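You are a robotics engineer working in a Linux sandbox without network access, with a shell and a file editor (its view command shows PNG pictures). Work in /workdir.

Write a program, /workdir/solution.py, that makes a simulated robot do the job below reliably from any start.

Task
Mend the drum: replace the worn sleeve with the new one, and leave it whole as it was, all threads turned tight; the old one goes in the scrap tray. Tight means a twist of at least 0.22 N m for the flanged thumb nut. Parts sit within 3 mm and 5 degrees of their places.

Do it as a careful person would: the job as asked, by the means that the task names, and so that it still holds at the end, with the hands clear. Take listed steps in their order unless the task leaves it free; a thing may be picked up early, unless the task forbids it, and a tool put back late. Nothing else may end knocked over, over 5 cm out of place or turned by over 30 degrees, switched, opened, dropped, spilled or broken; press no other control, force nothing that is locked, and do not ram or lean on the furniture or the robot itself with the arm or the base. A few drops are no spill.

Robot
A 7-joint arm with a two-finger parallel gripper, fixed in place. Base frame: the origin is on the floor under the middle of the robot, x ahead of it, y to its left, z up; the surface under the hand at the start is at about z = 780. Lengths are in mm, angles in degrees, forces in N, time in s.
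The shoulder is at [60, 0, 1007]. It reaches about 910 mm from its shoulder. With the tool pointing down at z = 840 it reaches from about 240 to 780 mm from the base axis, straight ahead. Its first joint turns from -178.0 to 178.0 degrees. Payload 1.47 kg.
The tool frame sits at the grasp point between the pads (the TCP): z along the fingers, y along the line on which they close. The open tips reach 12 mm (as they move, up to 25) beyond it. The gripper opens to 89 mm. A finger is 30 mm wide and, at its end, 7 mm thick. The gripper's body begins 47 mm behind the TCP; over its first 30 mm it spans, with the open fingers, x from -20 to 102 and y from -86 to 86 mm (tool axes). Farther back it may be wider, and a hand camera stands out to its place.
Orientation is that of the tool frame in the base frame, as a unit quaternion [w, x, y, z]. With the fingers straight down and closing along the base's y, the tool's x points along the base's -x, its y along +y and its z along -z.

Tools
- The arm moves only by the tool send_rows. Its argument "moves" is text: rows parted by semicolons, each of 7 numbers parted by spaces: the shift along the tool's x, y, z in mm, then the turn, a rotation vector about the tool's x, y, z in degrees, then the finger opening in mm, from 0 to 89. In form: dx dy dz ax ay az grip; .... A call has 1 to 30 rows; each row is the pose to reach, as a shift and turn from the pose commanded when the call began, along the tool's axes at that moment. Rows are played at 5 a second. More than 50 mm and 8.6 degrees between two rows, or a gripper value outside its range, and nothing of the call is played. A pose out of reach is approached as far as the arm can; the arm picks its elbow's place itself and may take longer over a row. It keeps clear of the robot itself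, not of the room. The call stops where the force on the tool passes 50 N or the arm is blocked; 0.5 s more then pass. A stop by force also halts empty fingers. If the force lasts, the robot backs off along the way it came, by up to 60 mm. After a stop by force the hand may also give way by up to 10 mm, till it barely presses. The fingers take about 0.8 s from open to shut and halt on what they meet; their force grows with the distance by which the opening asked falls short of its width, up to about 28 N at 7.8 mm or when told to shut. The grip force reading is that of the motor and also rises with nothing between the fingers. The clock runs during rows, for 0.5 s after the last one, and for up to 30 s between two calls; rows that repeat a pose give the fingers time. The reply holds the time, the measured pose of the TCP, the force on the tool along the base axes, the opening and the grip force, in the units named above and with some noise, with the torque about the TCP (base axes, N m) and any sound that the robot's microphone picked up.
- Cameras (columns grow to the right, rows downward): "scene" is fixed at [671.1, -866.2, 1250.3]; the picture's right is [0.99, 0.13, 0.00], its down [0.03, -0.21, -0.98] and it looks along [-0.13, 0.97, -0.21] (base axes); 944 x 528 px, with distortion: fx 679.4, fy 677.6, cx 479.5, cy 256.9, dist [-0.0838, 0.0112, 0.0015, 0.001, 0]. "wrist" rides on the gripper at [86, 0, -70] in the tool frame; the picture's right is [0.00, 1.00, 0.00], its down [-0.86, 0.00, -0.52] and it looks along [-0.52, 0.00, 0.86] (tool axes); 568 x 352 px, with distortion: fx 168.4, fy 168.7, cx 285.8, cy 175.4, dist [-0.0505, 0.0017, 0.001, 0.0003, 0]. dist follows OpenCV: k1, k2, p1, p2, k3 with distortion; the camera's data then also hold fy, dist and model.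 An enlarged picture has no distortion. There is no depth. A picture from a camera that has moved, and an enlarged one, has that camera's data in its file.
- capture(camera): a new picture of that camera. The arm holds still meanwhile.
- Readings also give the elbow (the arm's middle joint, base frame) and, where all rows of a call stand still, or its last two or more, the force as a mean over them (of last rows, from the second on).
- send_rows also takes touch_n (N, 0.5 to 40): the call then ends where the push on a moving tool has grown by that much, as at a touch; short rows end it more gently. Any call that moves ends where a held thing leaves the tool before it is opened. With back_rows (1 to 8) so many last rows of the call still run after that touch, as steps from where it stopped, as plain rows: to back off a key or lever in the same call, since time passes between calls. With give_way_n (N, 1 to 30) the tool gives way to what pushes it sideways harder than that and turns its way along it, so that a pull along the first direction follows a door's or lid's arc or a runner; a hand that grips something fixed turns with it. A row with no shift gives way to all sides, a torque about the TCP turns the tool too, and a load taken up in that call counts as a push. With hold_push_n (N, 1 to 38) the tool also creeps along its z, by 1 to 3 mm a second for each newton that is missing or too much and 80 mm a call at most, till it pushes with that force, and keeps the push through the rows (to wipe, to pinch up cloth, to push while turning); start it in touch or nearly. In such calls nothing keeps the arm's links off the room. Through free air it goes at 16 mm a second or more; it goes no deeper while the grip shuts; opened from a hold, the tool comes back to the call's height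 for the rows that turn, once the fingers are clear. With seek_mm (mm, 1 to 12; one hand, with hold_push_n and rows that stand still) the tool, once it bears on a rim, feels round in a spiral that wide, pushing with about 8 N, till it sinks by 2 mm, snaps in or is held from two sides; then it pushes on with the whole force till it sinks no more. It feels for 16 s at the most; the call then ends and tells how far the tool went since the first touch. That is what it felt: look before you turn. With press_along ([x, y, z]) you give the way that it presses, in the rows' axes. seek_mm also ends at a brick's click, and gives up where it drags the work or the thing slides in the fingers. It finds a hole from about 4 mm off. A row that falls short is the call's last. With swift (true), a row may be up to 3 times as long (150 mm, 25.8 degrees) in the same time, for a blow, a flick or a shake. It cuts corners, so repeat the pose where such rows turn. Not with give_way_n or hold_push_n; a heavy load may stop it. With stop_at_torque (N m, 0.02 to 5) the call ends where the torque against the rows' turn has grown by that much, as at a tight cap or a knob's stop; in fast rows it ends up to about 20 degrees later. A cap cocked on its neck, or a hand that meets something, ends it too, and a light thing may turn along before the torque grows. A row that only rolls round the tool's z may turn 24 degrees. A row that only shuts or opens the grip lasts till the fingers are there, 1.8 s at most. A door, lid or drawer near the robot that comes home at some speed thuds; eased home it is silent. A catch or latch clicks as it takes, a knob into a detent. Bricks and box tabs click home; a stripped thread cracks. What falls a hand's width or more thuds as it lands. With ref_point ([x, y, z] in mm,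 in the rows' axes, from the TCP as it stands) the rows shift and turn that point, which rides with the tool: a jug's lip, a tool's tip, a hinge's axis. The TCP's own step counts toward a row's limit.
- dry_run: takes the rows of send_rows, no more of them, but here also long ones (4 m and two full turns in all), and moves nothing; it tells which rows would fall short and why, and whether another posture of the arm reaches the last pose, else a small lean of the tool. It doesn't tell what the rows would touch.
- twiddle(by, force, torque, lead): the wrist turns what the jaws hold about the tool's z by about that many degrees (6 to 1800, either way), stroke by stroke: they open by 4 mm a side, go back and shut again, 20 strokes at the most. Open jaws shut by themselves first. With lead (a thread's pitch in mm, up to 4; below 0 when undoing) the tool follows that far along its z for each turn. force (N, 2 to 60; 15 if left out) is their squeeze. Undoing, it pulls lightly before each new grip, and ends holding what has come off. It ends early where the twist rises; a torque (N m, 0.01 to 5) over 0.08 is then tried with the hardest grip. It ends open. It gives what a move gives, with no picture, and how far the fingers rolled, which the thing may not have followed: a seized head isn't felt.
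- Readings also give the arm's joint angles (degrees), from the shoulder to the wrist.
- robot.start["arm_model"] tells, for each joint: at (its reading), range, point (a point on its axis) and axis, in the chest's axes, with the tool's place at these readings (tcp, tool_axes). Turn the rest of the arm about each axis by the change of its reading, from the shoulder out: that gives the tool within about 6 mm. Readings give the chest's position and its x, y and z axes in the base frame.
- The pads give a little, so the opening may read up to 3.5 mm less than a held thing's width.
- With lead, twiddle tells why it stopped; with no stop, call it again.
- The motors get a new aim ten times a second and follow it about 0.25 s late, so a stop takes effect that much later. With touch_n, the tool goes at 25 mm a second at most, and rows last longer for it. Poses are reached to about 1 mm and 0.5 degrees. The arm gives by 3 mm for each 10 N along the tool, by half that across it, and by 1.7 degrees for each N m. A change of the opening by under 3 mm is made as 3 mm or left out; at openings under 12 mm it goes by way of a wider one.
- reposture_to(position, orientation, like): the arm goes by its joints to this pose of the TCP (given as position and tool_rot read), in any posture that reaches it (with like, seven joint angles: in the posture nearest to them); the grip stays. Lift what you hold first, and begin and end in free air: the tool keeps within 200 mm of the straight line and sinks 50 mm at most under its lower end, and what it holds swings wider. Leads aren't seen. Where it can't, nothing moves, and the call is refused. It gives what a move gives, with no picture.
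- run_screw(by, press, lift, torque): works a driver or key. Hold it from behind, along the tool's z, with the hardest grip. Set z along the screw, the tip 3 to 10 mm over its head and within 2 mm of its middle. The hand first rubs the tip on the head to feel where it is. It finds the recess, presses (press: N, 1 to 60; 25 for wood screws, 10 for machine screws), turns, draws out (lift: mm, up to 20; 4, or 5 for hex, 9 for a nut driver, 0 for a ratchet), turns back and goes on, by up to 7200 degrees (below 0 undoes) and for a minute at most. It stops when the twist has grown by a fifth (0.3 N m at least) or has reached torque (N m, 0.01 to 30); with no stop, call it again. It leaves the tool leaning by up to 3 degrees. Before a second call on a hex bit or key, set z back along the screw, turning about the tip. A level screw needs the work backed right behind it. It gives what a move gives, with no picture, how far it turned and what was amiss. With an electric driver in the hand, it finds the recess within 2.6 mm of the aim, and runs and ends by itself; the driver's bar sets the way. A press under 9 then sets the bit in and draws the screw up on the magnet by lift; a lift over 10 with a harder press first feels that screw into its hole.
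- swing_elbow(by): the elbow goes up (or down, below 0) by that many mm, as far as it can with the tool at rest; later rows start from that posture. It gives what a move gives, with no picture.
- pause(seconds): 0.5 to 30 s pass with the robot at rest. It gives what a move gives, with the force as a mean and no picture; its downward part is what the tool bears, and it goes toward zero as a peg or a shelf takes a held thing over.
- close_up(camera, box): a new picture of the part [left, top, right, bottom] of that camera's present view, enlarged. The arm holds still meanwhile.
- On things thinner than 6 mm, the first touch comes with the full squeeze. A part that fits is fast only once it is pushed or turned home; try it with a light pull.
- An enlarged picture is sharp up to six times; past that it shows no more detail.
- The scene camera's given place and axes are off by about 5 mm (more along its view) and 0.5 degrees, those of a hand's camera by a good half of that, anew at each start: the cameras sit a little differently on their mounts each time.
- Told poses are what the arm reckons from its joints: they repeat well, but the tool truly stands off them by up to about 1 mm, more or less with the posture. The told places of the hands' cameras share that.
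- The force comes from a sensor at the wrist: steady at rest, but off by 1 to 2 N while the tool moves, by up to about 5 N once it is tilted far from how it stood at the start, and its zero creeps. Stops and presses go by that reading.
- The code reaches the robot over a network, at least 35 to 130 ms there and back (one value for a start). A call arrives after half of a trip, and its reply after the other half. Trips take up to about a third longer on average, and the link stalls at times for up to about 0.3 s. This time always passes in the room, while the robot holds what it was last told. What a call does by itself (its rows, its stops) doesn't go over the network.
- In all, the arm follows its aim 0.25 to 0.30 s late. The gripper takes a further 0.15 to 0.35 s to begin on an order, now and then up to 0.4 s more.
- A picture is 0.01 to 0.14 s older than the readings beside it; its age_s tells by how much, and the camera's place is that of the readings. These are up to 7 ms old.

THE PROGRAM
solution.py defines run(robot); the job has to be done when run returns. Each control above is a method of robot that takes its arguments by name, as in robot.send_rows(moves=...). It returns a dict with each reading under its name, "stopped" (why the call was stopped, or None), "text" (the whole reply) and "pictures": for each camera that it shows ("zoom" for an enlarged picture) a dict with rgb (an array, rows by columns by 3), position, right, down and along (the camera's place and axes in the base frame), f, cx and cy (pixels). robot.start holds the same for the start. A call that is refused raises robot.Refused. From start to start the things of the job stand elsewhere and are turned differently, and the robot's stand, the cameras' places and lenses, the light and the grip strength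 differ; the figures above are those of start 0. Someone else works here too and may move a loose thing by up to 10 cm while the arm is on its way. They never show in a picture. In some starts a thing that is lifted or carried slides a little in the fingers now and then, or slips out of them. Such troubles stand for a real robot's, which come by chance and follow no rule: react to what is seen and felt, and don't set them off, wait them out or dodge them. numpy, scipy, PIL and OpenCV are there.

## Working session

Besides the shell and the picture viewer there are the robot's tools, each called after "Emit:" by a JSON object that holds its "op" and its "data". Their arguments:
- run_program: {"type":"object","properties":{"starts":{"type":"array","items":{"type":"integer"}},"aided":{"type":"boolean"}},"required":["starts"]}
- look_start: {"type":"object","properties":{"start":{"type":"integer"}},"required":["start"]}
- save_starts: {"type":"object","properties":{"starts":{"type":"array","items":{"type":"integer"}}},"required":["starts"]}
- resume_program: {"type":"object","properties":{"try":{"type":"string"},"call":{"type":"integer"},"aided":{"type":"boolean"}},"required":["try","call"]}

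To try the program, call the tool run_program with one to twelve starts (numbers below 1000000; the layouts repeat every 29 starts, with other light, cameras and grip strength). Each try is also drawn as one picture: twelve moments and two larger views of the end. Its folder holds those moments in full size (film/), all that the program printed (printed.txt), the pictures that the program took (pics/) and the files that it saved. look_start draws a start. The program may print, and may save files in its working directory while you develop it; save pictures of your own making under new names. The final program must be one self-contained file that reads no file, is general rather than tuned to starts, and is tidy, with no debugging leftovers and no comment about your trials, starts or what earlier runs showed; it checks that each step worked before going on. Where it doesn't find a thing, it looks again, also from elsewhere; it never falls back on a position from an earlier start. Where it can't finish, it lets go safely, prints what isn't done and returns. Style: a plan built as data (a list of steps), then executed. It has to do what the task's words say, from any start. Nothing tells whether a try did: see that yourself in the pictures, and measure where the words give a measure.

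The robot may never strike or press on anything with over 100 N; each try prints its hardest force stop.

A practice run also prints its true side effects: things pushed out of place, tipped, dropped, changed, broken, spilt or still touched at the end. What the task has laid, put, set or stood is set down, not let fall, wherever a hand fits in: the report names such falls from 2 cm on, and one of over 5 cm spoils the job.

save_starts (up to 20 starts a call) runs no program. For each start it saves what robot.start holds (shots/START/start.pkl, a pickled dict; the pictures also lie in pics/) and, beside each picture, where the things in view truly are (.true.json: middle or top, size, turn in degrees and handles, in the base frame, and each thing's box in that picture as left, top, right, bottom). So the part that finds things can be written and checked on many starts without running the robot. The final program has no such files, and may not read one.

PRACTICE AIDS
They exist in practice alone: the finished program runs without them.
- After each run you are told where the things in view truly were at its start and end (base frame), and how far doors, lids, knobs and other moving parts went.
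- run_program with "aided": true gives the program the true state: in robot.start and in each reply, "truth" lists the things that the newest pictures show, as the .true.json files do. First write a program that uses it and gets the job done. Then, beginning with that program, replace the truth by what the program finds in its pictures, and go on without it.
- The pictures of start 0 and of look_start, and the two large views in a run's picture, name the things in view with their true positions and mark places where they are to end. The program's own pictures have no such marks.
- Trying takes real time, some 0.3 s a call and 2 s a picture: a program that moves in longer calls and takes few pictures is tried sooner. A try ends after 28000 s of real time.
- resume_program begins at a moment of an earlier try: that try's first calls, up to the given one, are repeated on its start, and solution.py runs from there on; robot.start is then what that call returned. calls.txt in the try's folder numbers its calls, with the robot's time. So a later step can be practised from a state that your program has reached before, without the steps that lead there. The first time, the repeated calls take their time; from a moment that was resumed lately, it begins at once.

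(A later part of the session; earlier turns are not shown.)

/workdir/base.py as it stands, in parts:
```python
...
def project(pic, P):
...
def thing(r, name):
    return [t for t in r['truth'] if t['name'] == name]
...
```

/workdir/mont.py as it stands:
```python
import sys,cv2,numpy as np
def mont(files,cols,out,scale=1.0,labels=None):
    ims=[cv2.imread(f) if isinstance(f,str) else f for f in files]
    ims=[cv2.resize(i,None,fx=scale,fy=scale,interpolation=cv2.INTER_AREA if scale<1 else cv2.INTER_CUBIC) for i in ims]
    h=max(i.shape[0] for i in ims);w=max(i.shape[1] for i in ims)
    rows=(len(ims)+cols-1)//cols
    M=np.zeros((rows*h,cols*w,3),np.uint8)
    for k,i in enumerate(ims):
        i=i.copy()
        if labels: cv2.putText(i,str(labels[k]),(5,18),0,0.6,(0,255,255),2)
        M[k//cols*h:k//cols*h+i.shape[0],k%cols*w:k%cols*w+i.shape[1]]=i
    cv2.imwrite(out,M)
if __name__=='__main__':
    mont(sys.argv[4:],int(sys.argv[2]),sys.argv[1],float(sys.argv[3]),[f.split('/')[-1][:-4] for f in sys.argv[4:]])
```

Emit:
{"op": "run_program", "data": {"starts": [0,1,2,3,4,5,6,7,8,9,10,11], "aided": true}}

```text
start 0: the program ran to its end; ended at 27 s after 28 calls; force stops 0; side effects: none; picture: runs/008_start0/film.png
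truly, at the start (base frame, mm): arbor block middle [596.0, 297.0, 867.0], turned -47.0 degrees; new sleeve middle [718.0, 167.0, 796.0], turned -43.0 degrees; spacer ring middle [596.0, 297.0, 848.0], turned -47.0 degrees; blue sleeve middle [596.0, 297.0, 870.0], turned -47.0 degrees; spacer ring middle [596.0, 297.0, 892.0], turned -47.0 degrees; yellow sleeve middle [596.0, 297.0, 914.0], turned -47.0 degrees; flanged thumb nut middle [596.0, 297.0, 940.0], turned -47.0 degrees; worn sleeve middle [596.0, 297.0, 826.0], turned -47.0 degrees; scrap top [452.0, 398.0, 784.0], turned -63.0 degrees
truly, at the end (base frame, mm): arbor block middle [596.0, 297.0, 867.0], turned -47.0 degrees; new sleeve middle [718.0, 167.0, 796.0], turned -43.0 degrees; spacer ring middle [596.0, 297.0, 848.0], turned -47.0 degrees; blue sleeve middle [596.0, 297.0, 870.0], turned -47.0 degrees; spacer ring middle [596.0, 297.0, 892.0], turned -47.0 degrees; yellow sleeve middle [596.0, 297.0, 914.0], turned -47.0 degrees; flanged thumb nut middle [596.0, 297.0, 940.0], turned -47.0 degrees; worn sleeve middle [596.0, 297.0, 826.0], turned -47.0 degrees; scrap top [452.0, 398.0, 784.0], turned -63.0 degrees; wooden holder middle [509.0, 141.0, 859.0], turned -45.0 degrees; leaflet middle [768.0, 391.0, 913.0], turned -43.0 degrees; wooden holder middle [880.0, -110.0, 859.0], turned 57.0 degrees; wooden holder middle [968.0, -41.0, 859.0], turned 50.0 degrees; wooden holder middle [817.0, -196.0, 859.0], turned 52.0 degrees; scrap tray middle [452.0, 398.0, 797.0], turned -63.0 degrees; wooden holder middle [965.0, -169.0, 859.0], turned -35.0 degrees
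[0.0, -3.9, 13.4]

start 1: the program ran to its end; ended at 28 s after 28 calls; force stops 0; side effects: none; picture: runs/008_start1/film.png
truly, at the start (base frame, mm): arbor block middle [650.0, 129.0, 867.0], turned -102.0 degrees; new sleeve middle [674.0, 2.0, 796.0], turned -73.0 degrees; spacer ring middle [650.0, 129.0, 848.0], turned -102.0 degrees; blue sleeve middle [650.0, 129.0, 870.0], turned -102.0 degrees; spacer ring middle [650.0, 129.0, 892.0], turned -102.0 degrees; yellow sleeve middle [650.0, 129.0, 914.0], turned -102.0 degrees; flanged thumb nut middle [650.0, 129.0, 940.0], turned -102.0 degrees; worn sleeve middle [650.0, 129.0, 826.0], turned -102.0 degrees; scrap top [616.0, 321.0, 784.0], turned -87.0 degrees
truly, at the end (base frame, mm): arbor block middle [650.0, 129.0, 867.0], turned -102.0 degrees; new sleeve middle [674.0, 2.0, 796.0], turned -73.0 degrees; spacer ring middle [650.0, 129.0, 848.0], turned -102.0 degrees; blue sleeve middle [650.0, 129.0, 870.0], turned -102.0 degrees; spacer ring middle [650.0, 129.0, 892.0], turned -102.0 degrees; yellow sleeve middle [650.0, 129.0, 914.0], turned -102.0 degrees; flanged thumb nut middle [650.0, 129.0, 940.0], turned -102.0 degrees; worn sleeve middle [650.0, 129.0, 826.0], turned -102.0 degrees; scrap top [616.0, 321.0, 784.0], turned -87.0 degrees; wooden holder middle [510.0, 140.0, 859.0], turned -90.0 degrees; wooden holder middle [595.0, -300.0, 859.0], turned 12.0 degrees; leaflet middle [869.0, 111.0, 913.0], turned -89.0 degrees; wooden holder middle [705.0, -313.0, 859.0], turned 5.0 degrees; wooden holder middle [489.0, -316.0, 859.0], turned 7.0 degrees; wooden holder middle [613.0, -402.0, 859.0], turned -80.0 degrees; scrap tray middle [616.0,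 321.0, 797.0], turned -87.0 degrees
[9.8, 0.0, 12.4]

start 2: the program ran to its end; ended at 30 s after 29 calls; force stops 0; side effects: none; picture: runs/008_start2/film.png
truly, at the start (base frame, mm): arbor block middle [448.0, -382.0, 867.0], turned -141.0 degrees; new sleeve middle [261.0, -532.0, 796.0], turned -129.0 degrees; spacer ring middle [448.0, -382.0, 848.0], turned -141.0 degrees; blue sleeve middle [448.0, -382.0, 870.0], turned -141.0 degrees; spacer ring middle [448.0, -382.0, 892.0], turned -141.0 degrees; yellow sleeve middle [448.0, -382.0, 914.0], turned -141.0 degrees; flanged thumb nut middle [448.0, -382.0, 940.0], turned -141.0 degrees; worn sleeve middle [448.0, -382.0, 826.0], turned -141.0 degrees; scrap top [565.0, -274.0, 784.0], turned -133.0 degrees
truly, at the end (base frame, mm): arbor block middle [448.0, -382.0, 867.0], turned -141.0 degrees; new sleeve middle [261.0, -532.0, 796.0], turned -129.0 degrees; spacer ring middle [448.0, -382.0, 848.0], turned -141.0 degrees; blue sleeve middle [448.0, -382.0, 870.0], turned -141.0 degrees; spacer ring middle [448.0, -382.0, 892.0], turned -141.0 degrees; yellow sleeve middle [448.0, -382.0, 914.0], turned -141.0 degrees; flanged thumb nut middle [448.0, -382.0, 940.0], turned -141.0 degrees; worn sleeve middle [448.0, -382.0, 826.0], turned -141.0 degrees; scrap top [565.0, -274.0, 784.0], turned -133.0 degrees; wooden holder middle [283.0, -297.0, 859.0], turned -135.0 degrees; wooden holder middle [32.0, -668.0, 859.0], turned -33.0 degrees; wooden holder middle [101.0, -756.0, 859.0], turned -40.0 degrees; wooden holder middle [-54.0, -605.0, 859.0], turned -38.0 degrees; leaflet middle [562.0, -534.0, 913.0], turned -135.0 degrees; wooden holder middle [-28.0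, -753.0, 859.0], turned -125.0 degrees; wooden holder middle [-114.0, -688.0, 859.0], turned -129.0 degrees
refused it found no way there; nothing moved
[-50.2, -17.0, -12.8]

start 3: the program ran to its end; ended at 26 s after 27 calls; force stops 0; side effects: none; picture: runs/008_start3/film.png
truly, at the start (base frame, mm): arbor block middle [527.0, 359.0, 867.0], turned -63.0 degrees; new sleeve middle [680.0, 207.0, 796.0], turned -43.0 degrees; spacer ring middle [527.0, 359.0, 848.0], turned -63.0 degrees; blue sleeve middle [527.0, 359.0, 870.0], turned -63.0 degrees; spacer ring middle [527.0, 359.0, 892.0], turned -63.0 degrees; yellow sleeve middle [527.0, 359.0, 914.0], turned -63.0 degrees; flanged thumb nut middle [527.0, 359.0, 940.0], turned -63.0 degrees; worn sleeve middle [527.0, 359.0, 826.0], turned -63.0 degrees; scrap top [343.0, 524.0, 784.0], turned -13.0 degrees; wooden holder middle [438.0, 212.0, 859.0], turned -45.0 degrees; scrap tray middle [343.0, 524.0, 797.0], turned -13.0 degrees
truly, at the end (base frame, mm): arbor block middle [527.0, 359.0, 867.0], turned -63.0 degrees; new sleeve middle [680.0, 207.0, 796.0], turned -43.0 degrees; spacer ring middle [527.0, 359.0, 848.0], turned -63.0 degrees; blue sleeve middle [527.0, 359.0, 870.0], turned -63.0 degrees; spacer ring middle [527.0, 359.0, 892.0], turned -63.0 degrees; yellow sleeve middle [527.0, 359.0, 914.0], turned -63.0 degrees; flanged thumb nut middle [527.0, 359.0, 940.0], turned -63.0 degrees; worn sleeve middle [527.0, 359.0, 826.0], turned -63.0 degrees; scrap top [343.0, 524.0, 784.0], turned -13.0 degrees; wooden holder middle [438.0, 212.0, 859.0], turned -45.0 degrees; wooden holder middle [810.0, -39.0, 859.0], turned 57.0 degrees; wooden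 holder middle [897.0, 30.0, 859.0], turned 50.0 degrees; wooden holder middle [746.0, -125.0, 859.0], turned 52.0 degrees; leaflet middle [688.0, 472.0, 913.0], turned -44.0 degrees; wooden holder middle [895.0, -98.0, 859.0], turned -35.0 degrees
[0.6, -0.2]

start 4: the program ran to its end; ended at 25 s after 27 calls; force stops 0; side effects: none; picture: runs/008_start4/film.png
truly, at the start (base frame, mm): arbor block middle [552.0, 19.0, 867.0], turned -61.0 degrees; new sleeve middle [665.0, -3.0, 796.0], turned -105.0 degrees; spacer ring middle [552.0, 19.0, 848.0], turned -61.0 degrees; blue sleeve middle [552.0, 19.0, 870.0], turned -61.0 degrees; spacer ring middle [552.0, 19.0, 892.0], turned -61.0 degrees; yellow sleeve middle [552.0, 19.0, 914.0], turned -61.0 degrees; flanged thumb nut middle [552.0, 19.0, 940.0], turned -61.0 degrees; worn sleeve middle [552.0, 19.0, 826.0], turned -61.0 degrees; scrap top [618.0, 397.0, 784.0], turned -98.0 degrees; wooden holder middle [510.0, 190.0, 859.0], turned -90.0 degrees
truly, at the end (base frame, mm): arbor block middle [552.0, 19.0, 867.0], turned -61.0 degrees; new sleeve middle [665.0, -3.0, 796.0], turned -105.0 degrees; spacer ring middle [552.0, 19.0, 848.0], turned -61.0 degrees; blue sleeve middle [552.0, 19.0, 870.0], turned -61.0 degrees; spacer ring middle [552.0, 19.0, 892.0], turned -61.0 degrees; yellow sleeve middle [552.0, 19.0, 914.0], turned -61.0 degrees; flanged thumb nut middle [552.0, 19.0, 940.0], turned -61.0 degrees; worn sleeve middle [552.0, 19.0, 826.0], turned -61.0 degrees; scrap top [618.0, 397.0, 784.0], turned -98.0 degrees; wooden holder middle [595.0, -250.0, 859.0], turned 12.0 degrees; wooden holder middle [705.0, -263.0, 859.0], turned 5.0 degrees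; wooden holder middle [510.0, 190.0, 859.0], turned -90.0 degrees; wooden holder middle [489.0, -266.0, 859.0], turned 7.0 degrees; wooden holder middle [613.0, -352.0, 859.0], turned -80.0 degrees; leaflet middle [857.0, 210.0, 913.0], turned -89.0 degrees; wooden holder middle [506.0, -368.0, 859.0], turned -84.0 degrees
[-28.8, -11.3]

start 5: the program ran to its end; ended at 29 s after 27 calls; force stops 0; side effects: none; picture: runs/008_start5/film.png
truly, at the start (base frame, mm): arbor block middle [391.0, 548.0, 867.0], turned -3.0 degrees; new sleeve middle [479.0, 557.0, 796.0], turned -4.0 degrees; spacer ring middle [391.0, 548.0, 848.0], turned -3.0 degrees; blue sleeve middle [391.0, 548.0, 870.0], turned -3.0 degrees; spacer ring middle [391.0, 548.0, 892.0], turned -3.0 degrees; yellow sleeve middle [391.0, 548.0, 914.0], turned -3.0 degrees; flanged thumb nut middle [391.0, 548.0, 940.0], turned -3.0 degrees; worn sleeve middle [391.0, 548.0, 826.0], turned -3.0 degrees; scrap top [48.0, 519.0, 784.0], turned -8.0 degrees; scrap tray middle [48.0, 519.0, 797.0], turned -8.0 degrees; wooden holder middle [310.0, 410.0, 859.0], turned 0.0 degrees
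truly, at the end (base frame, mm): arbor block middle [391.0, 548.0, 867.0], turned -3.0 degrees; new sleeve middle [479.0, 557.0, 796.0], turned -4.0 degrees; spacer ring middle [391.0, 548.0, 848.0], turned -3.0 degrees; blue sleeve middle [391.0, 548.0, 870.0], turned -3.0 degrees; spacer ring middle [391.0, 548.0, 892.0], turned -3.0 degrees; yellow sleeve middle [391.0, 548.0, 914.0], turned -3.0 degrees; flanged thumb nut middle [391.0, 548.0, 940.0], turned -3.0 degrees; worn sleeve middle [391.0, 548.0, 826.0], turned -3.0 degrees; scrap top [48.0, 519.0, 784.0], turned -8.0 degrees; wooden holder middle [310.0, 410.0, 859.0], turned 0.0 degrees; wooden holder middle [750.0, 495.0, 859.0], turned 102.0 degrees; wooden holder middle [763.0, 605.0, 859.0], turned 95.0 degrees; wooden holder middle [766.0, 389.0, 859.0], turned 97.0 degrees; leaflet middle [283.0, 765.0, 913.0], turned -2.0 degrees; wooden holder middle [852.0, 513.0, 859.0], turned 10.0 degrees; wooden holder middle [868.0, 406.0, 859.0], turned 6.0 degrees
[0.9, 0.4]

start 6: the program ran to its end; ended at 28 s after 29 calls; force stops 0; side effects: none; picture: runs/008_start6/film.png
truly, at the start (base frame, mm): arbor block middle [158.0, -653.0, 867.0], turned 170.0 degrees; new sleeve middle [27.0, -682.0, 796.0], turned -158.0 degrees; spacer ring middle [158.0, -653.0, 848.0], turned 170.0 degrees; blue sleeve middle [158.0, -653.0, 870.0], turned 170.0 degrees; spacer ring middle [158.0, -653.0, 892.0], turned 170.0 degrees; yellow sleeve middle [158.0, -653.0, 914.0], turned 170.0 degrees; flanged thumb nut middle [158.0, -653.0, 940.0], turned 170.0 degrees; worn sleeve middle [158.0, -653.0, 826.0], turned 170.0 degrees; scrap top [408.0, -633.0, 784.0], turned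 159.0 degrees; wooden holder middle [190.0, -510.0, 859.0], turned 180.0 degrees
truly, at the end (base frame, mm): arbor block middle [158.0, -653.0, 867.0], turned 170.0 degrees; new sleeve middle [27.0, -682.0, 796.0], turned -158.0 degrees; spacer ring middle [158.0, -653.0, 848.0], turned 170.0 degrees; blue sleeve middle [158.0, -653.0, 870.0], turned 170.0 degrees; spacer ring middle [158.0, -653.0, 892.0], turned 170.0 degrees; yellow sleeve middle [158.0, -653.0, 914.0], turned 170.0 degrees; flanged thumb nut middle [158.0, -653.0, 940.0], turned 170.0 degrees; worn sleeve middle [158.0, -653.0, 826.0], turned 170.0 degrees; scrap top [408.0, -633.0, 784.0], turned 159.0 degrees; wooden holder middle [190.0, -510.0, 859.0], turned 180.0 degrees; wooden holder middle [-250.0, -595.0, 859.0], turned -78.0 degrees; wooden holder middle [-263.0, -705.0, 859.0], turned -85.0 degrees; wooden holder middle [-266.0, -489.0, 859.0], turned -83.0 degrees; leaflet middle [240.0, -849.0, 913.0], turned 179.0 degrees; wooden holder middle [-352.0, -613.0, 859.0], turned -170.0 degrees; wooden holder middle [-368.0, -506.0, 859.0], turned -174.0 degrees
refused it found no way there; nothing moved
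[0.4, 5.5, -14.7]

start 7: the program ran to its end; ended at 30 s after 28 calls; force stops 0; side effects: none; picture: runs/008_start7/film.png
truly, at the start (base frame, mm): arbor block middle [534.0, -33.0, 867.0], turned -40.0 degrees; new sleeve middle [591.0, -13.0, 820.0], turned -66.0 degrees; spacer ring middle [535.0, -33.0, 848.0], turned -37.0 degrees; blue sleeve middle [535.0, -33.0, 870.0], turned -37.0 degrees; spacer ring middle [535.0, -33.0, 892.0], turned -37.0 degrees; yellow sleeve middle [535.0, -33.0, 914.0], turned -36.0 degrees; flanged thumb nut middle [534.0, -33.0, 940.0], turned -36.0 degrees; worn sleeve middle [535.0, -33.0, 826.0], turned -37.0 degrees; scrap top [572.0, 305.0, 784.0], turned -103.0 degrees; wooden holder middle [410.0, 140.0, 859.0], turned -90.0 degrees; scrap tray middle [572.0, 305.0, 797.0], turned -103.0 degrees
truly, at the end (base frame, mm): arbor block middle [534.0, -33.0, 867.0], turned -40.0 degrees; new sleeve middle [591.0, -13.0, 820.0], turned -66.0 degrees; spacer ring middle [535.0, -33.0, 848.0], turned -37.0 degrees; blue sleeve middle [535.0, -33.0, 870.0], turned -37.0 degrees; spacer ring middle [535.0, -33.0, 892.0], turned -37.0 degrees; yellow sleeve middle [535.0, -33.0, 914.0], turned -36.0 degrees; flanged thumb nut middle [534.0, -33.0, 940.0], turned -36.0 degrees; worn sleeve middle [535.0, -33.0, 826.0], turned -37.0 degrees; scrap top [572.0, 305.0, 784.0], turned -103.0 degrees; wooden holder middle [410.0, 140.0, 859.0], turned -90.0 degrees; wooden holder middle [495.0, -300.0, 859.0], turned 12.0 degrees; wooden holder middle [605.0, -313.0, 859.0], turned 5.0 degrees; wooden holder middle [389.0, -316.0, 859.0], turned 7.0 degrees; leaflet middle [764.0, 220.0, 913.0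], turned -90.0 degrees; wooden holder middle [513.0, -402.0, 859.0], turned -80.0 degrees; scrap tray middle [572.0, 305.0, 797.0], turned -103.0 degrees
[0.4, -1.4, 10.6]

start 8: the program ran to its end; ended at 28 s after 28 calls; force stops 0; side effects: none; picture: runs/008_start8/film.png
truly, at the start (base frame, mm): arbor block middle [546.0, 327.0, 867.0], turned -48.0 degrees; new sleeve middle [612.0, 251.0, 796.0], turned -36.0 degrees; spacer ring middle [546.0, 327.0, 848.0], turned -48.0 degrees; blue sleeve middle [546.0, 327.0, 870.0], turned -48.0 degrees; spacer ring middle [546.0, 327.0, 892.0], turned -48.0 degrees; yellow sleeve middle [546.0, 327.0, 914.0], turned -48.0 degrees; flanged thumb nut middle [546.0, 327.0, 940.0], turned -48.0 degrees; worn sleeve middle [546.0, 327.0, 826.0], turned -48.0 degrees; scrap top [307.0, 464.0, 784.0], turned -45.0 degrees; wooden holder middle [368.0, 283.0, 859.0], turned -45.0 degrees
truly, at the end (base frame, mm): arbor block middle [546.0, 327.0, 867.0], turned -48.0 degrees; new sleeve middle [612.0, 251.0, 796.0], turned -36.0 degrees; spacer ring middle [546.0, 327.0, 848.0], turned -48.0 degrees; blue sleeve middle [546.0, 327.0, 870.0], turned -48.0 degrees; spacer ring middle [546.0, 327.0, 892.0], turned -48.0 degrees; yellow sleeve middle [546.0, 327.0, 914.0], turned -48.0 degrees; flanged thumb nut middle [546.0, 327.0, 940.0], turned -48.0 degrees; worn sleeve middle [546.0, 327.0, 826.0], turned -48.0 degrees; wooden holder middle [368.0, 283.0, 859.0], turned -45.0 degrees; wooden holder middle [739.0, 32.0, 859.0], turned 57.0 degrees; wooden holder middle [826.0, 101.0, 859.0], turned 50.0 degrees; wooden holder middle [675.0, -54.0, 859.0], turned 52.0 degrees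; leaflet middle [641.0, 503.0, 913.0], turned -45.0 degrees; wooden holder middle [824.0, -27.0, 859.0], turned -35.0 degrees; wooden holder middle [759.0, -114.0, 859.0], turned -39.0 degrees; wooden holder middle [670.0, -181.0, 859.0], turned -41.0 degrees
[42.4, 23.4, 11.9]

start 9: the program ran to its end; ended at 29 s after 28 calls; force stops 0; side effects: none; picture: runs/008_start9/film.png
truly, at the start (base frame, mm): arbor block middle [181.0, -596.0, 867.0], turned -146.0 degrees; new sleeve middle [110.0, -673.0, 796.0], turned -143.0 degrees; spacer ring middle [181.0, -596.0, 848.0], turned -146.0 degrees; blue sleeve middle [181.0, -596.0, 870.0], turned -146.0 degrees; spacer ring middle [181.0, -596.0, 892.0], turned -146.0 degrees; yellow sleeve middle [181.0, -596.0, 914.0], turned -146.0 degrees; flanged thumb nut middle [181.0, -596.0, 940.0], turned -146.0 degrees; worn sleeve middle [181.0, -596.0, 826.0], turned -146.0 degrees; scrap top [390.0, -375.0, 784.0], turned -102.0 degrees; wooden holder middle [142.0, -438.0, 859.0], turned -135.0 degrees; scrap tray middle [390.0, -375.0, 797.0], turned -102.0 degrees; leaflet middle [407.0, -671.0, 913.0], turned -134.0 degrees
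truly, at the end (base frame, mm): arbor block middle [181.0, -596.0, 867.0], turned -146.0 degrees; new sleeve middle [110.0, -673.0, 796.0], turned -143.0 degrees; spacer ring middle [181.0, -596.0, 848.0], turned -146.0 degrees; blue sleeve middle [181.0, -596.0, 870.0], turned -146.0 degrees; spacer ring middle [181.0, -596.0, 892.0], turned -146.0 degrees; yellow sleeve middle [181.0, -596.0, 914.0], turned -146.0 degrees; flanged thumb nut middle [181.0, -596.0, 940.0], turned -146.0 degrees; worn sleeve middle [181.0, -596.0, 826.0], turned -146.0 degrees; scrap top [390.0, -375.0, 784.0], turned -102.0 degrees; wooden holder middle [142.0, -438.0, 859.0], turned -135.0 degrees; wooden holder middle [-109.0, -810.0, 859.0], turned -33.0 degrees; wooden holder middle [-41.0, -897.0, 859.0], turned -40.0 degrees; wooden holder middle [-196.0, -746.0, 859.0], turned -38.0 degrees; leaflet middle [407.0, -671.0, 913.0], turned -134.0 degrees; wooden holder middle [-169.0, -895.0, 859.0], turned -125.0 degrees; wooden holder middle [-255.0, -830.0, 859.0], turned -129.0 degrees
refused it found no way there; nothing moved
[0.0, -0.3]

start 10: the program ran to its end; ended at 30 s after 28 calls; force stops 0; side effects: none; picture: runs/008_start10/film.png
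truly, at the start (base frame, mm): arbor block middle [633.0, -223.0, 867.0], turned -120.0 degrees; new sleeve middle [497.0, -402.0, 796.0], turned -120.0 degrees; spacer ring middle [633.0, -223.0, 848.0], turned -120.0 degrees; blue sleeve middle [633.0, -223.0, 870.0], turned -120.0 degrees; spacer ring middle [633.0, -223.0, 892.0], turned -120.0 degrees; yellow sleeve middle [633.0, -223.0, 914.0], turned -120.0 degrees; flanged thumb nut middle [633.0, -223.0, 940.0], turned -120.0 degrees; worn sleeve middle [633.0, -223.0, 826.0], turned -120.0 degrees; scrap top [806.0, -59.0, 784.0], turned -118.0 degrees; wooden holder middle [495.0, -155.0, 859.0], turned -135.0 degrees
truly, at the end (base frame, mm): arbor block middle [633.0, -223.0, 867.0], turned -120.0 degrees; new sleeve middle [497.0, -402.0, 796.0], turned -120.0 degrees; spacer ring middle [633.0, -223.0, 848.0], turned -120.0 degrees; blue sleeve middle [633.0, -223.0, 870.0], turned -120.0 degrees; spacer ring middle [633.0, -223.0, 892.0], turned -120.0 degrees; yellow sleeve middle [633.0, -223.0, 914.0], turned -120.0 degrees; flanged thumb nut middle [633.0, -223.0, 940.0], turned -120.0 degrees; worn sleeve middle [633.0, -223.0, 826.0], turned -120.0 degrees; scrap top [806.0, -59.0, 784.0], turned -118.0 degrees; wooden holder middle [244.0, -527.0, 859.0], turned -33.0 degrees; wooden holder middle [495.0, -155.0, 859.0], turned -135.0 degrees; wooden holder middle [313.0, -614.0, 859.0], turned -40.0 degrees; leaflet middle [732.0, -428.0, 913.0], turned -136.0 degrees; wooden holder middle [158.0, -463.0, 859.0], turned -38.0 degrees; wooden holder middle [185.0, -612.0, 859.0], turned -125.0 degrees; wooden holder middle [98.0, -547.0, 859.0], turned -129.0 degrees
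[43.5, 19.5, 26.4]

start 11: the program ran to its end; ended at 28 s after 28 calls; force stops 0; side effects: none; picture: runs/008_start11/film.png
truly, at the start (base frame, mm): arbor block middle [700.0, 72.0, 867.0], turned 3.0 degrees; new sleeve middle [788.0, 95.0, 796.0], turned -7.0 degrees; spacer ring middle [700.0, 72.0, 848.0], turned 3.0 degrees; blue sleeve middle [700.0, 72.0, 870.0], turned 3.0 degrees; spacer ring middle [700.0, 72.0, 892.0], turned 3.0 degrees; yellow sleeve middle [700.0, 72.0, 914.0], turned 3.0 degrees; flanged thumb nut middle [700.0, 72.0, 940.0], turned 3.0 degrees; worn sleeve middle [700.0, 72.0, 826.0], turned 3.0 degrees; scrap top [391.0, -8.0, 784.0], turned -19.0 degrees; wooden holder middle [610.0, -90.0, 859.0], turned 0.0 degrees; scrap tray middle [391.0, -8.0, 797.0], turned -19.0 degrees
truly, at the end (base frame, mm): arbor block middle [700.0, 72.0, 867.0], turned 3.0 degrees; new sleeve middle [788.0, 95.0, 796.0], turned -7.0 degrees; spacer ring middle [700.0, 72.0, 848.0], turned 3.0 degrees; blue sleeve middle [700.0, 72.0, 870.0], turned 3.0 degrees; spacer ring middle [700.0, 72.0, 892.0], turned 3.0 degrees; yellow sleeve middle [700.0, 72.0, 914.0], turned 3.0 degrees; flanged thumb nut middle [700.0, 72.0, 940.0], turned 3.0 degrees; worn sleeve middle [700.0, 72.0, 826.0], turned 3.0 degrees; wooden holder middle [610.0, -90.0, 859.0], turned 0.0 degrees; leaflet middle [581.0, 255.0, 913.0], turned 2.0 degrees; wooden holder middle [1050.0, -5.0, 859.0], turned 102.0 degrees; wooden holder middle [1063.0, 105.0, 859.0], turned 95.0 degrees; wooden holder middle [1066.0, -111.0, 859.0], turned 97.0 degrees; scrap tray middle [391.0, -8.0, 797.0], turned -19.0 degrees; wooden holder middle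 [1152.0, 13.0, 859.0], turned 10.0 degrees
[43.4, 18.9, 25.0]
```

```bash
cd /workdir; cat > k2.py <<'E'
from base import *
from mont import mont
ims=[];lab=[]
for s in (2,6,9,11):
    D=pickle.load(open(f'runs/008_start{s}/survey.pkl','rb'))
    for i in (0,1,2,5,7,10,12):
        v=D['views'][i]; print(s,v['tag'],np.round(v['reply']['position']),np.round(v['reply']['joint angles']),np.round(v['reply']['elbow']))
for s in (1,3,7,9):
    D=pickle.load(open(f'runs/008_start{s}/survey.pkl','rb'))
    for i in (0,3,8,10,12): ims.append(D['views'][i]['pic']['rgb'][...,::-1].copy()); lab.append(f"{s} {D['views'][i]['tag']}")
mont(ims,5,'v/a.jpg',0.7,lab)
E
python3 k2.py
```

```text
2 survey [ 298. -234. 1115.] [-16. -58. -18. 146. -26.  61.  22.] [-157.   45. 1205.]
2 survey [ 143. -323. 1115.] [-22. -67. -28. 143. -45.  74.  38.] [-182.   69. 1165.]
2 survey [ 254. -478. 1121.] [  8. -30. -60. 111. -36.  62.  25.] [ -56.  -63. 1274.]
2 survey [ 385.  -79. 1115.] [ 24. -60. -22. 145. -34.  64.  28.] [-144. -110. 1195.]
2 cal [ 448. -382. 1001.] [  78.  -32. -106.   93.  -31.   79.   21.] [  75. -174. 1248.]
2 lean [ 447. -383. 1011.] [  64.    3. -119.  121.   51.   46.   93.] [  96.  -30. 1301.]
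2 new [ 214. -500. 1011.] [  45.    3. -124.  117.   21.   52.  124.] [  82.  -40. 1301.]
6 survey [ 120. -400. 1115.] [-85. -39.   3. 139.   3.  48.  -2.] [  51.  142. 1269.]
6 survey [ -62. -385. 1114.] [-101.  -39.   -5.  139.   -5.   48.    4.] [  83.  141. 1268.]
6 survey [ -59. -620. 1119.] [-94.  11.  -8.  88.   2.  56.  -1.] [  45. -107. 1285.]
6 survey [ 289. -333. 1114.] [-70. -40.  11. 139.  12.  48.  -9.] [  18.  141. 1266.]
6 cal [ 169. -634. 1001.] [-82.  34.   2.  65.  -1.  79.   0.] [  91. -205. 1221.]
6 lean [ 169. -633. 1010.] [-80.  16.  -9. 101.  51.  47.  95.] [  74. -131. 1274.]
6 new [   6. -620. 1007.] [-80.  18. -23.  95.  27.  55. 122.] [  64. -136. 1272.]
9 survey [ 130. -345. 1115.] [-88. -51.   6. 145.   9.  54.  -7.] [  59.  193. 1233.]
9 survey [ -49. -333. 1114.] [-107.  -51.   -1.  145.   -1.   53.    2.] [ 114.  186. 1233.]
9 survey [ -36. -570. 1120.] [-101.    0.    2.  100.   -0.   54.    1.] [  51.  -54. 1300.]
9 survey [ 293. -267. 1114.] [-82. -55.  22. 143.  29.  59. -23.] [  50.  211. 1217.]
9 cal [ 180. -596. 1000.] [-96.  29.  24.  75. -12.  79.   7.] [  63. -185. 1240.]
9 lean [ 180. -596. 1010.] [-98.  10.  12. 109.  44.  44.  99.] [  56. -103. 1286.]
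9 new [  73. -628. 1011.] [-94.  18.   1.  91.  16.  56. 131.] [  52. -142. 1268.]
11 survey [ 446.   44. 1115.] [  6. -42.   0. 141.   0.  49.  -0.] [ -96.  -17. 1260.]
11 survey [ 423. -137. 1116.] [-11. -42.  -7. 141.  -8.  50.   6.] [ -98.   24. 1258.]
11 survey [ 659. -144. 1120.] [-6.  8. -8. 91.  1. 56. -1.] [ 151.  -17. 1290.]
11 survey [ 384.  213. 1115.] [ 21. -43.   9. 141.  11.  50.  -8.] [ -94.  -49. 1257.]
11 cal [690.  76. 999.] [ 8. 33. -1. 66.  1. 80. -0.] [ 262.   26. 1224.]
11 lean [ 691.   76. 1009.] [  9.  15. -12. 102.  50.  48.  96.] [ 187.   10. 1276.]
11 new [ 737.   61. 1010.] [ 15.  30. -19.  76.  27.  62. 126.] [ 249.   32. 1235.]
```

View /workdir/v/a.jpg

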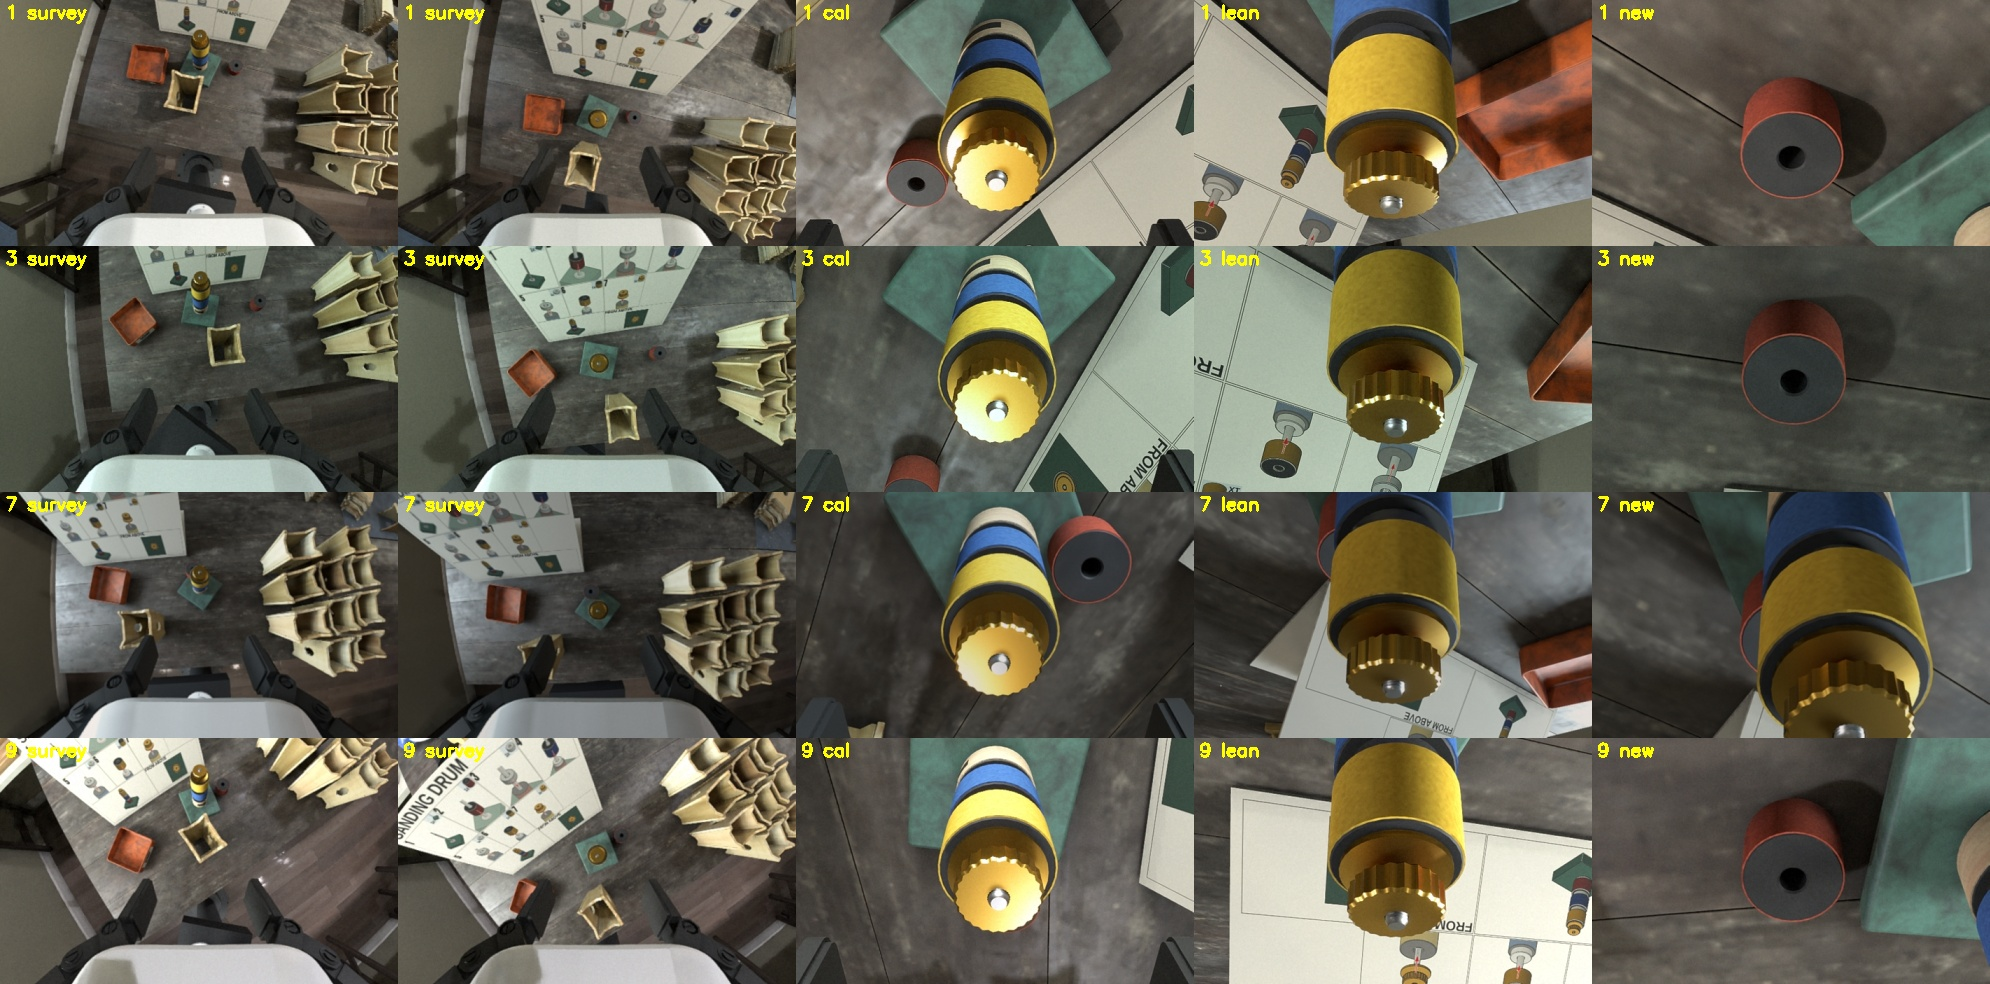

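```bash
cd /workdir && cat > k3.py <<'E'
from base import *
from mont import mont
ims=[]
for s in (1,3,7,9,5,10):
    D=pickle.load(open(f'runs/008_start{s}/survey.pkl','rb'))
    V=[v['pic'] for v in D['views'][:6]]
    c=np.array(thing(D['start'],'arbor block')[0]['centre'])
    g=np.arange(-480,480,2.5); X,Y=np.meshgrid(c[0]+g,c[1]+g)
    P=np.stack([X,Y,0*X+780],-1)
    hand=np.zeros((352,568),np.uint8)
    for sg in (1,-1):
        cv2.fillPoly(hand,[np.array([[285+sg*a,b] for a,b in [(45,195),(95,195),(135,255),(240,335),(240,352),(0,352),(0,290),(65,290),(45,225)]])],1)
    W=[];M=[]
    for p in V:
        uv=project(p,P).astype(np.float32)
        W.append(cv2.remap(p['rgb'].astype(np.float32),uv[...,0],uv[...,1],cv2.INTER_LINEAR))
        M.append(cv2.remap(1-hand,uv[...,0],uv[...,1],cv2.INTER_NEAREST)>0)
    W=np.array(W);M=np.array(M)
    L=np.log(W+8)
    near=np.hypot(X-c[0],Y-c[1])<250
    ref=np.median((L-L.mean(-1,keepdims=True))[M&near],0); print(s,ref,np.percentile(W[M&near].mean(-1),[10,50,70]))
    H=[]
    for l,m in zip(L,M):
        l=l.mean(-1); h=cv2.GaussianBlur(l,(0,0),1.2)-cv2.GaussianBlur(l,(0,0),4)
        H.append(h/np.sqrt(cv2.GaussianBlur(h*h,(0,0),4)+1e-6)*cv2.erode(m.astype(np.uint8),np.ones((7,7))))
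    H=np.array(H); n=M.sum(0)
    cc=cv2.GaussianBlur(H.sum(0)**2-(H**2).sum(0),(0,0),6)/cv2.GaussianBlur((n*(n-1)+0.5).astype(np.float32),(0,0),6)
    med=np.nan_to_num(np.nanmedian(np.where(M[...,None],W,np.nan),0))
    ims.append(med[...,::-1].astype(np.uint8)); ims.append(cv2.applyColorMap(np.clip(cc*255,0,255).astype(np.uint8),cv2.COLORMAP_JET))
    for k in (0,3):
        l=np.log(cv2.GaussianBlur(V[k]['rgb'].astype(np.float32),(0,0),0.8)+8)-ref
        y=(l[...,0]+l[...,1])/2-l[...,2]
        ims.append(cv2.applyColorMap(np.clip((y+0.2)/0.8*255,0,255).astype(np.uint8),cv2.COLORMAP_JET)[:,92:476].copy())
mont(ims,4,'v/a.jpg',0.85)
E
python3 k3.py 2>/dev/null
```

```text
1 [ 0.06906915  0.01712322 -0.08085227] [47.01302147 79.49902344 99.08886719]
3 [ 0.00231743  0.05455303 -0.04925394] [44.77825546 71.296875   95.80286407]
7 [ 0.04081273  0.0121994  -0.05046272] [29.80885468 47.24186325 58.39296951]
9 [ 0.05615377  0.0134058  -0.06301928] [ 58.92994766  87.09830475 104.33958588]
5 [ 0.06614876  0.01736784 -0.07736564] [ 60.89817696  98.99609375 120.33613205]
10 [ 0.0518961   0.02748156 -0.07224941] [41.421875   67.91796875 96.390625  ]
```

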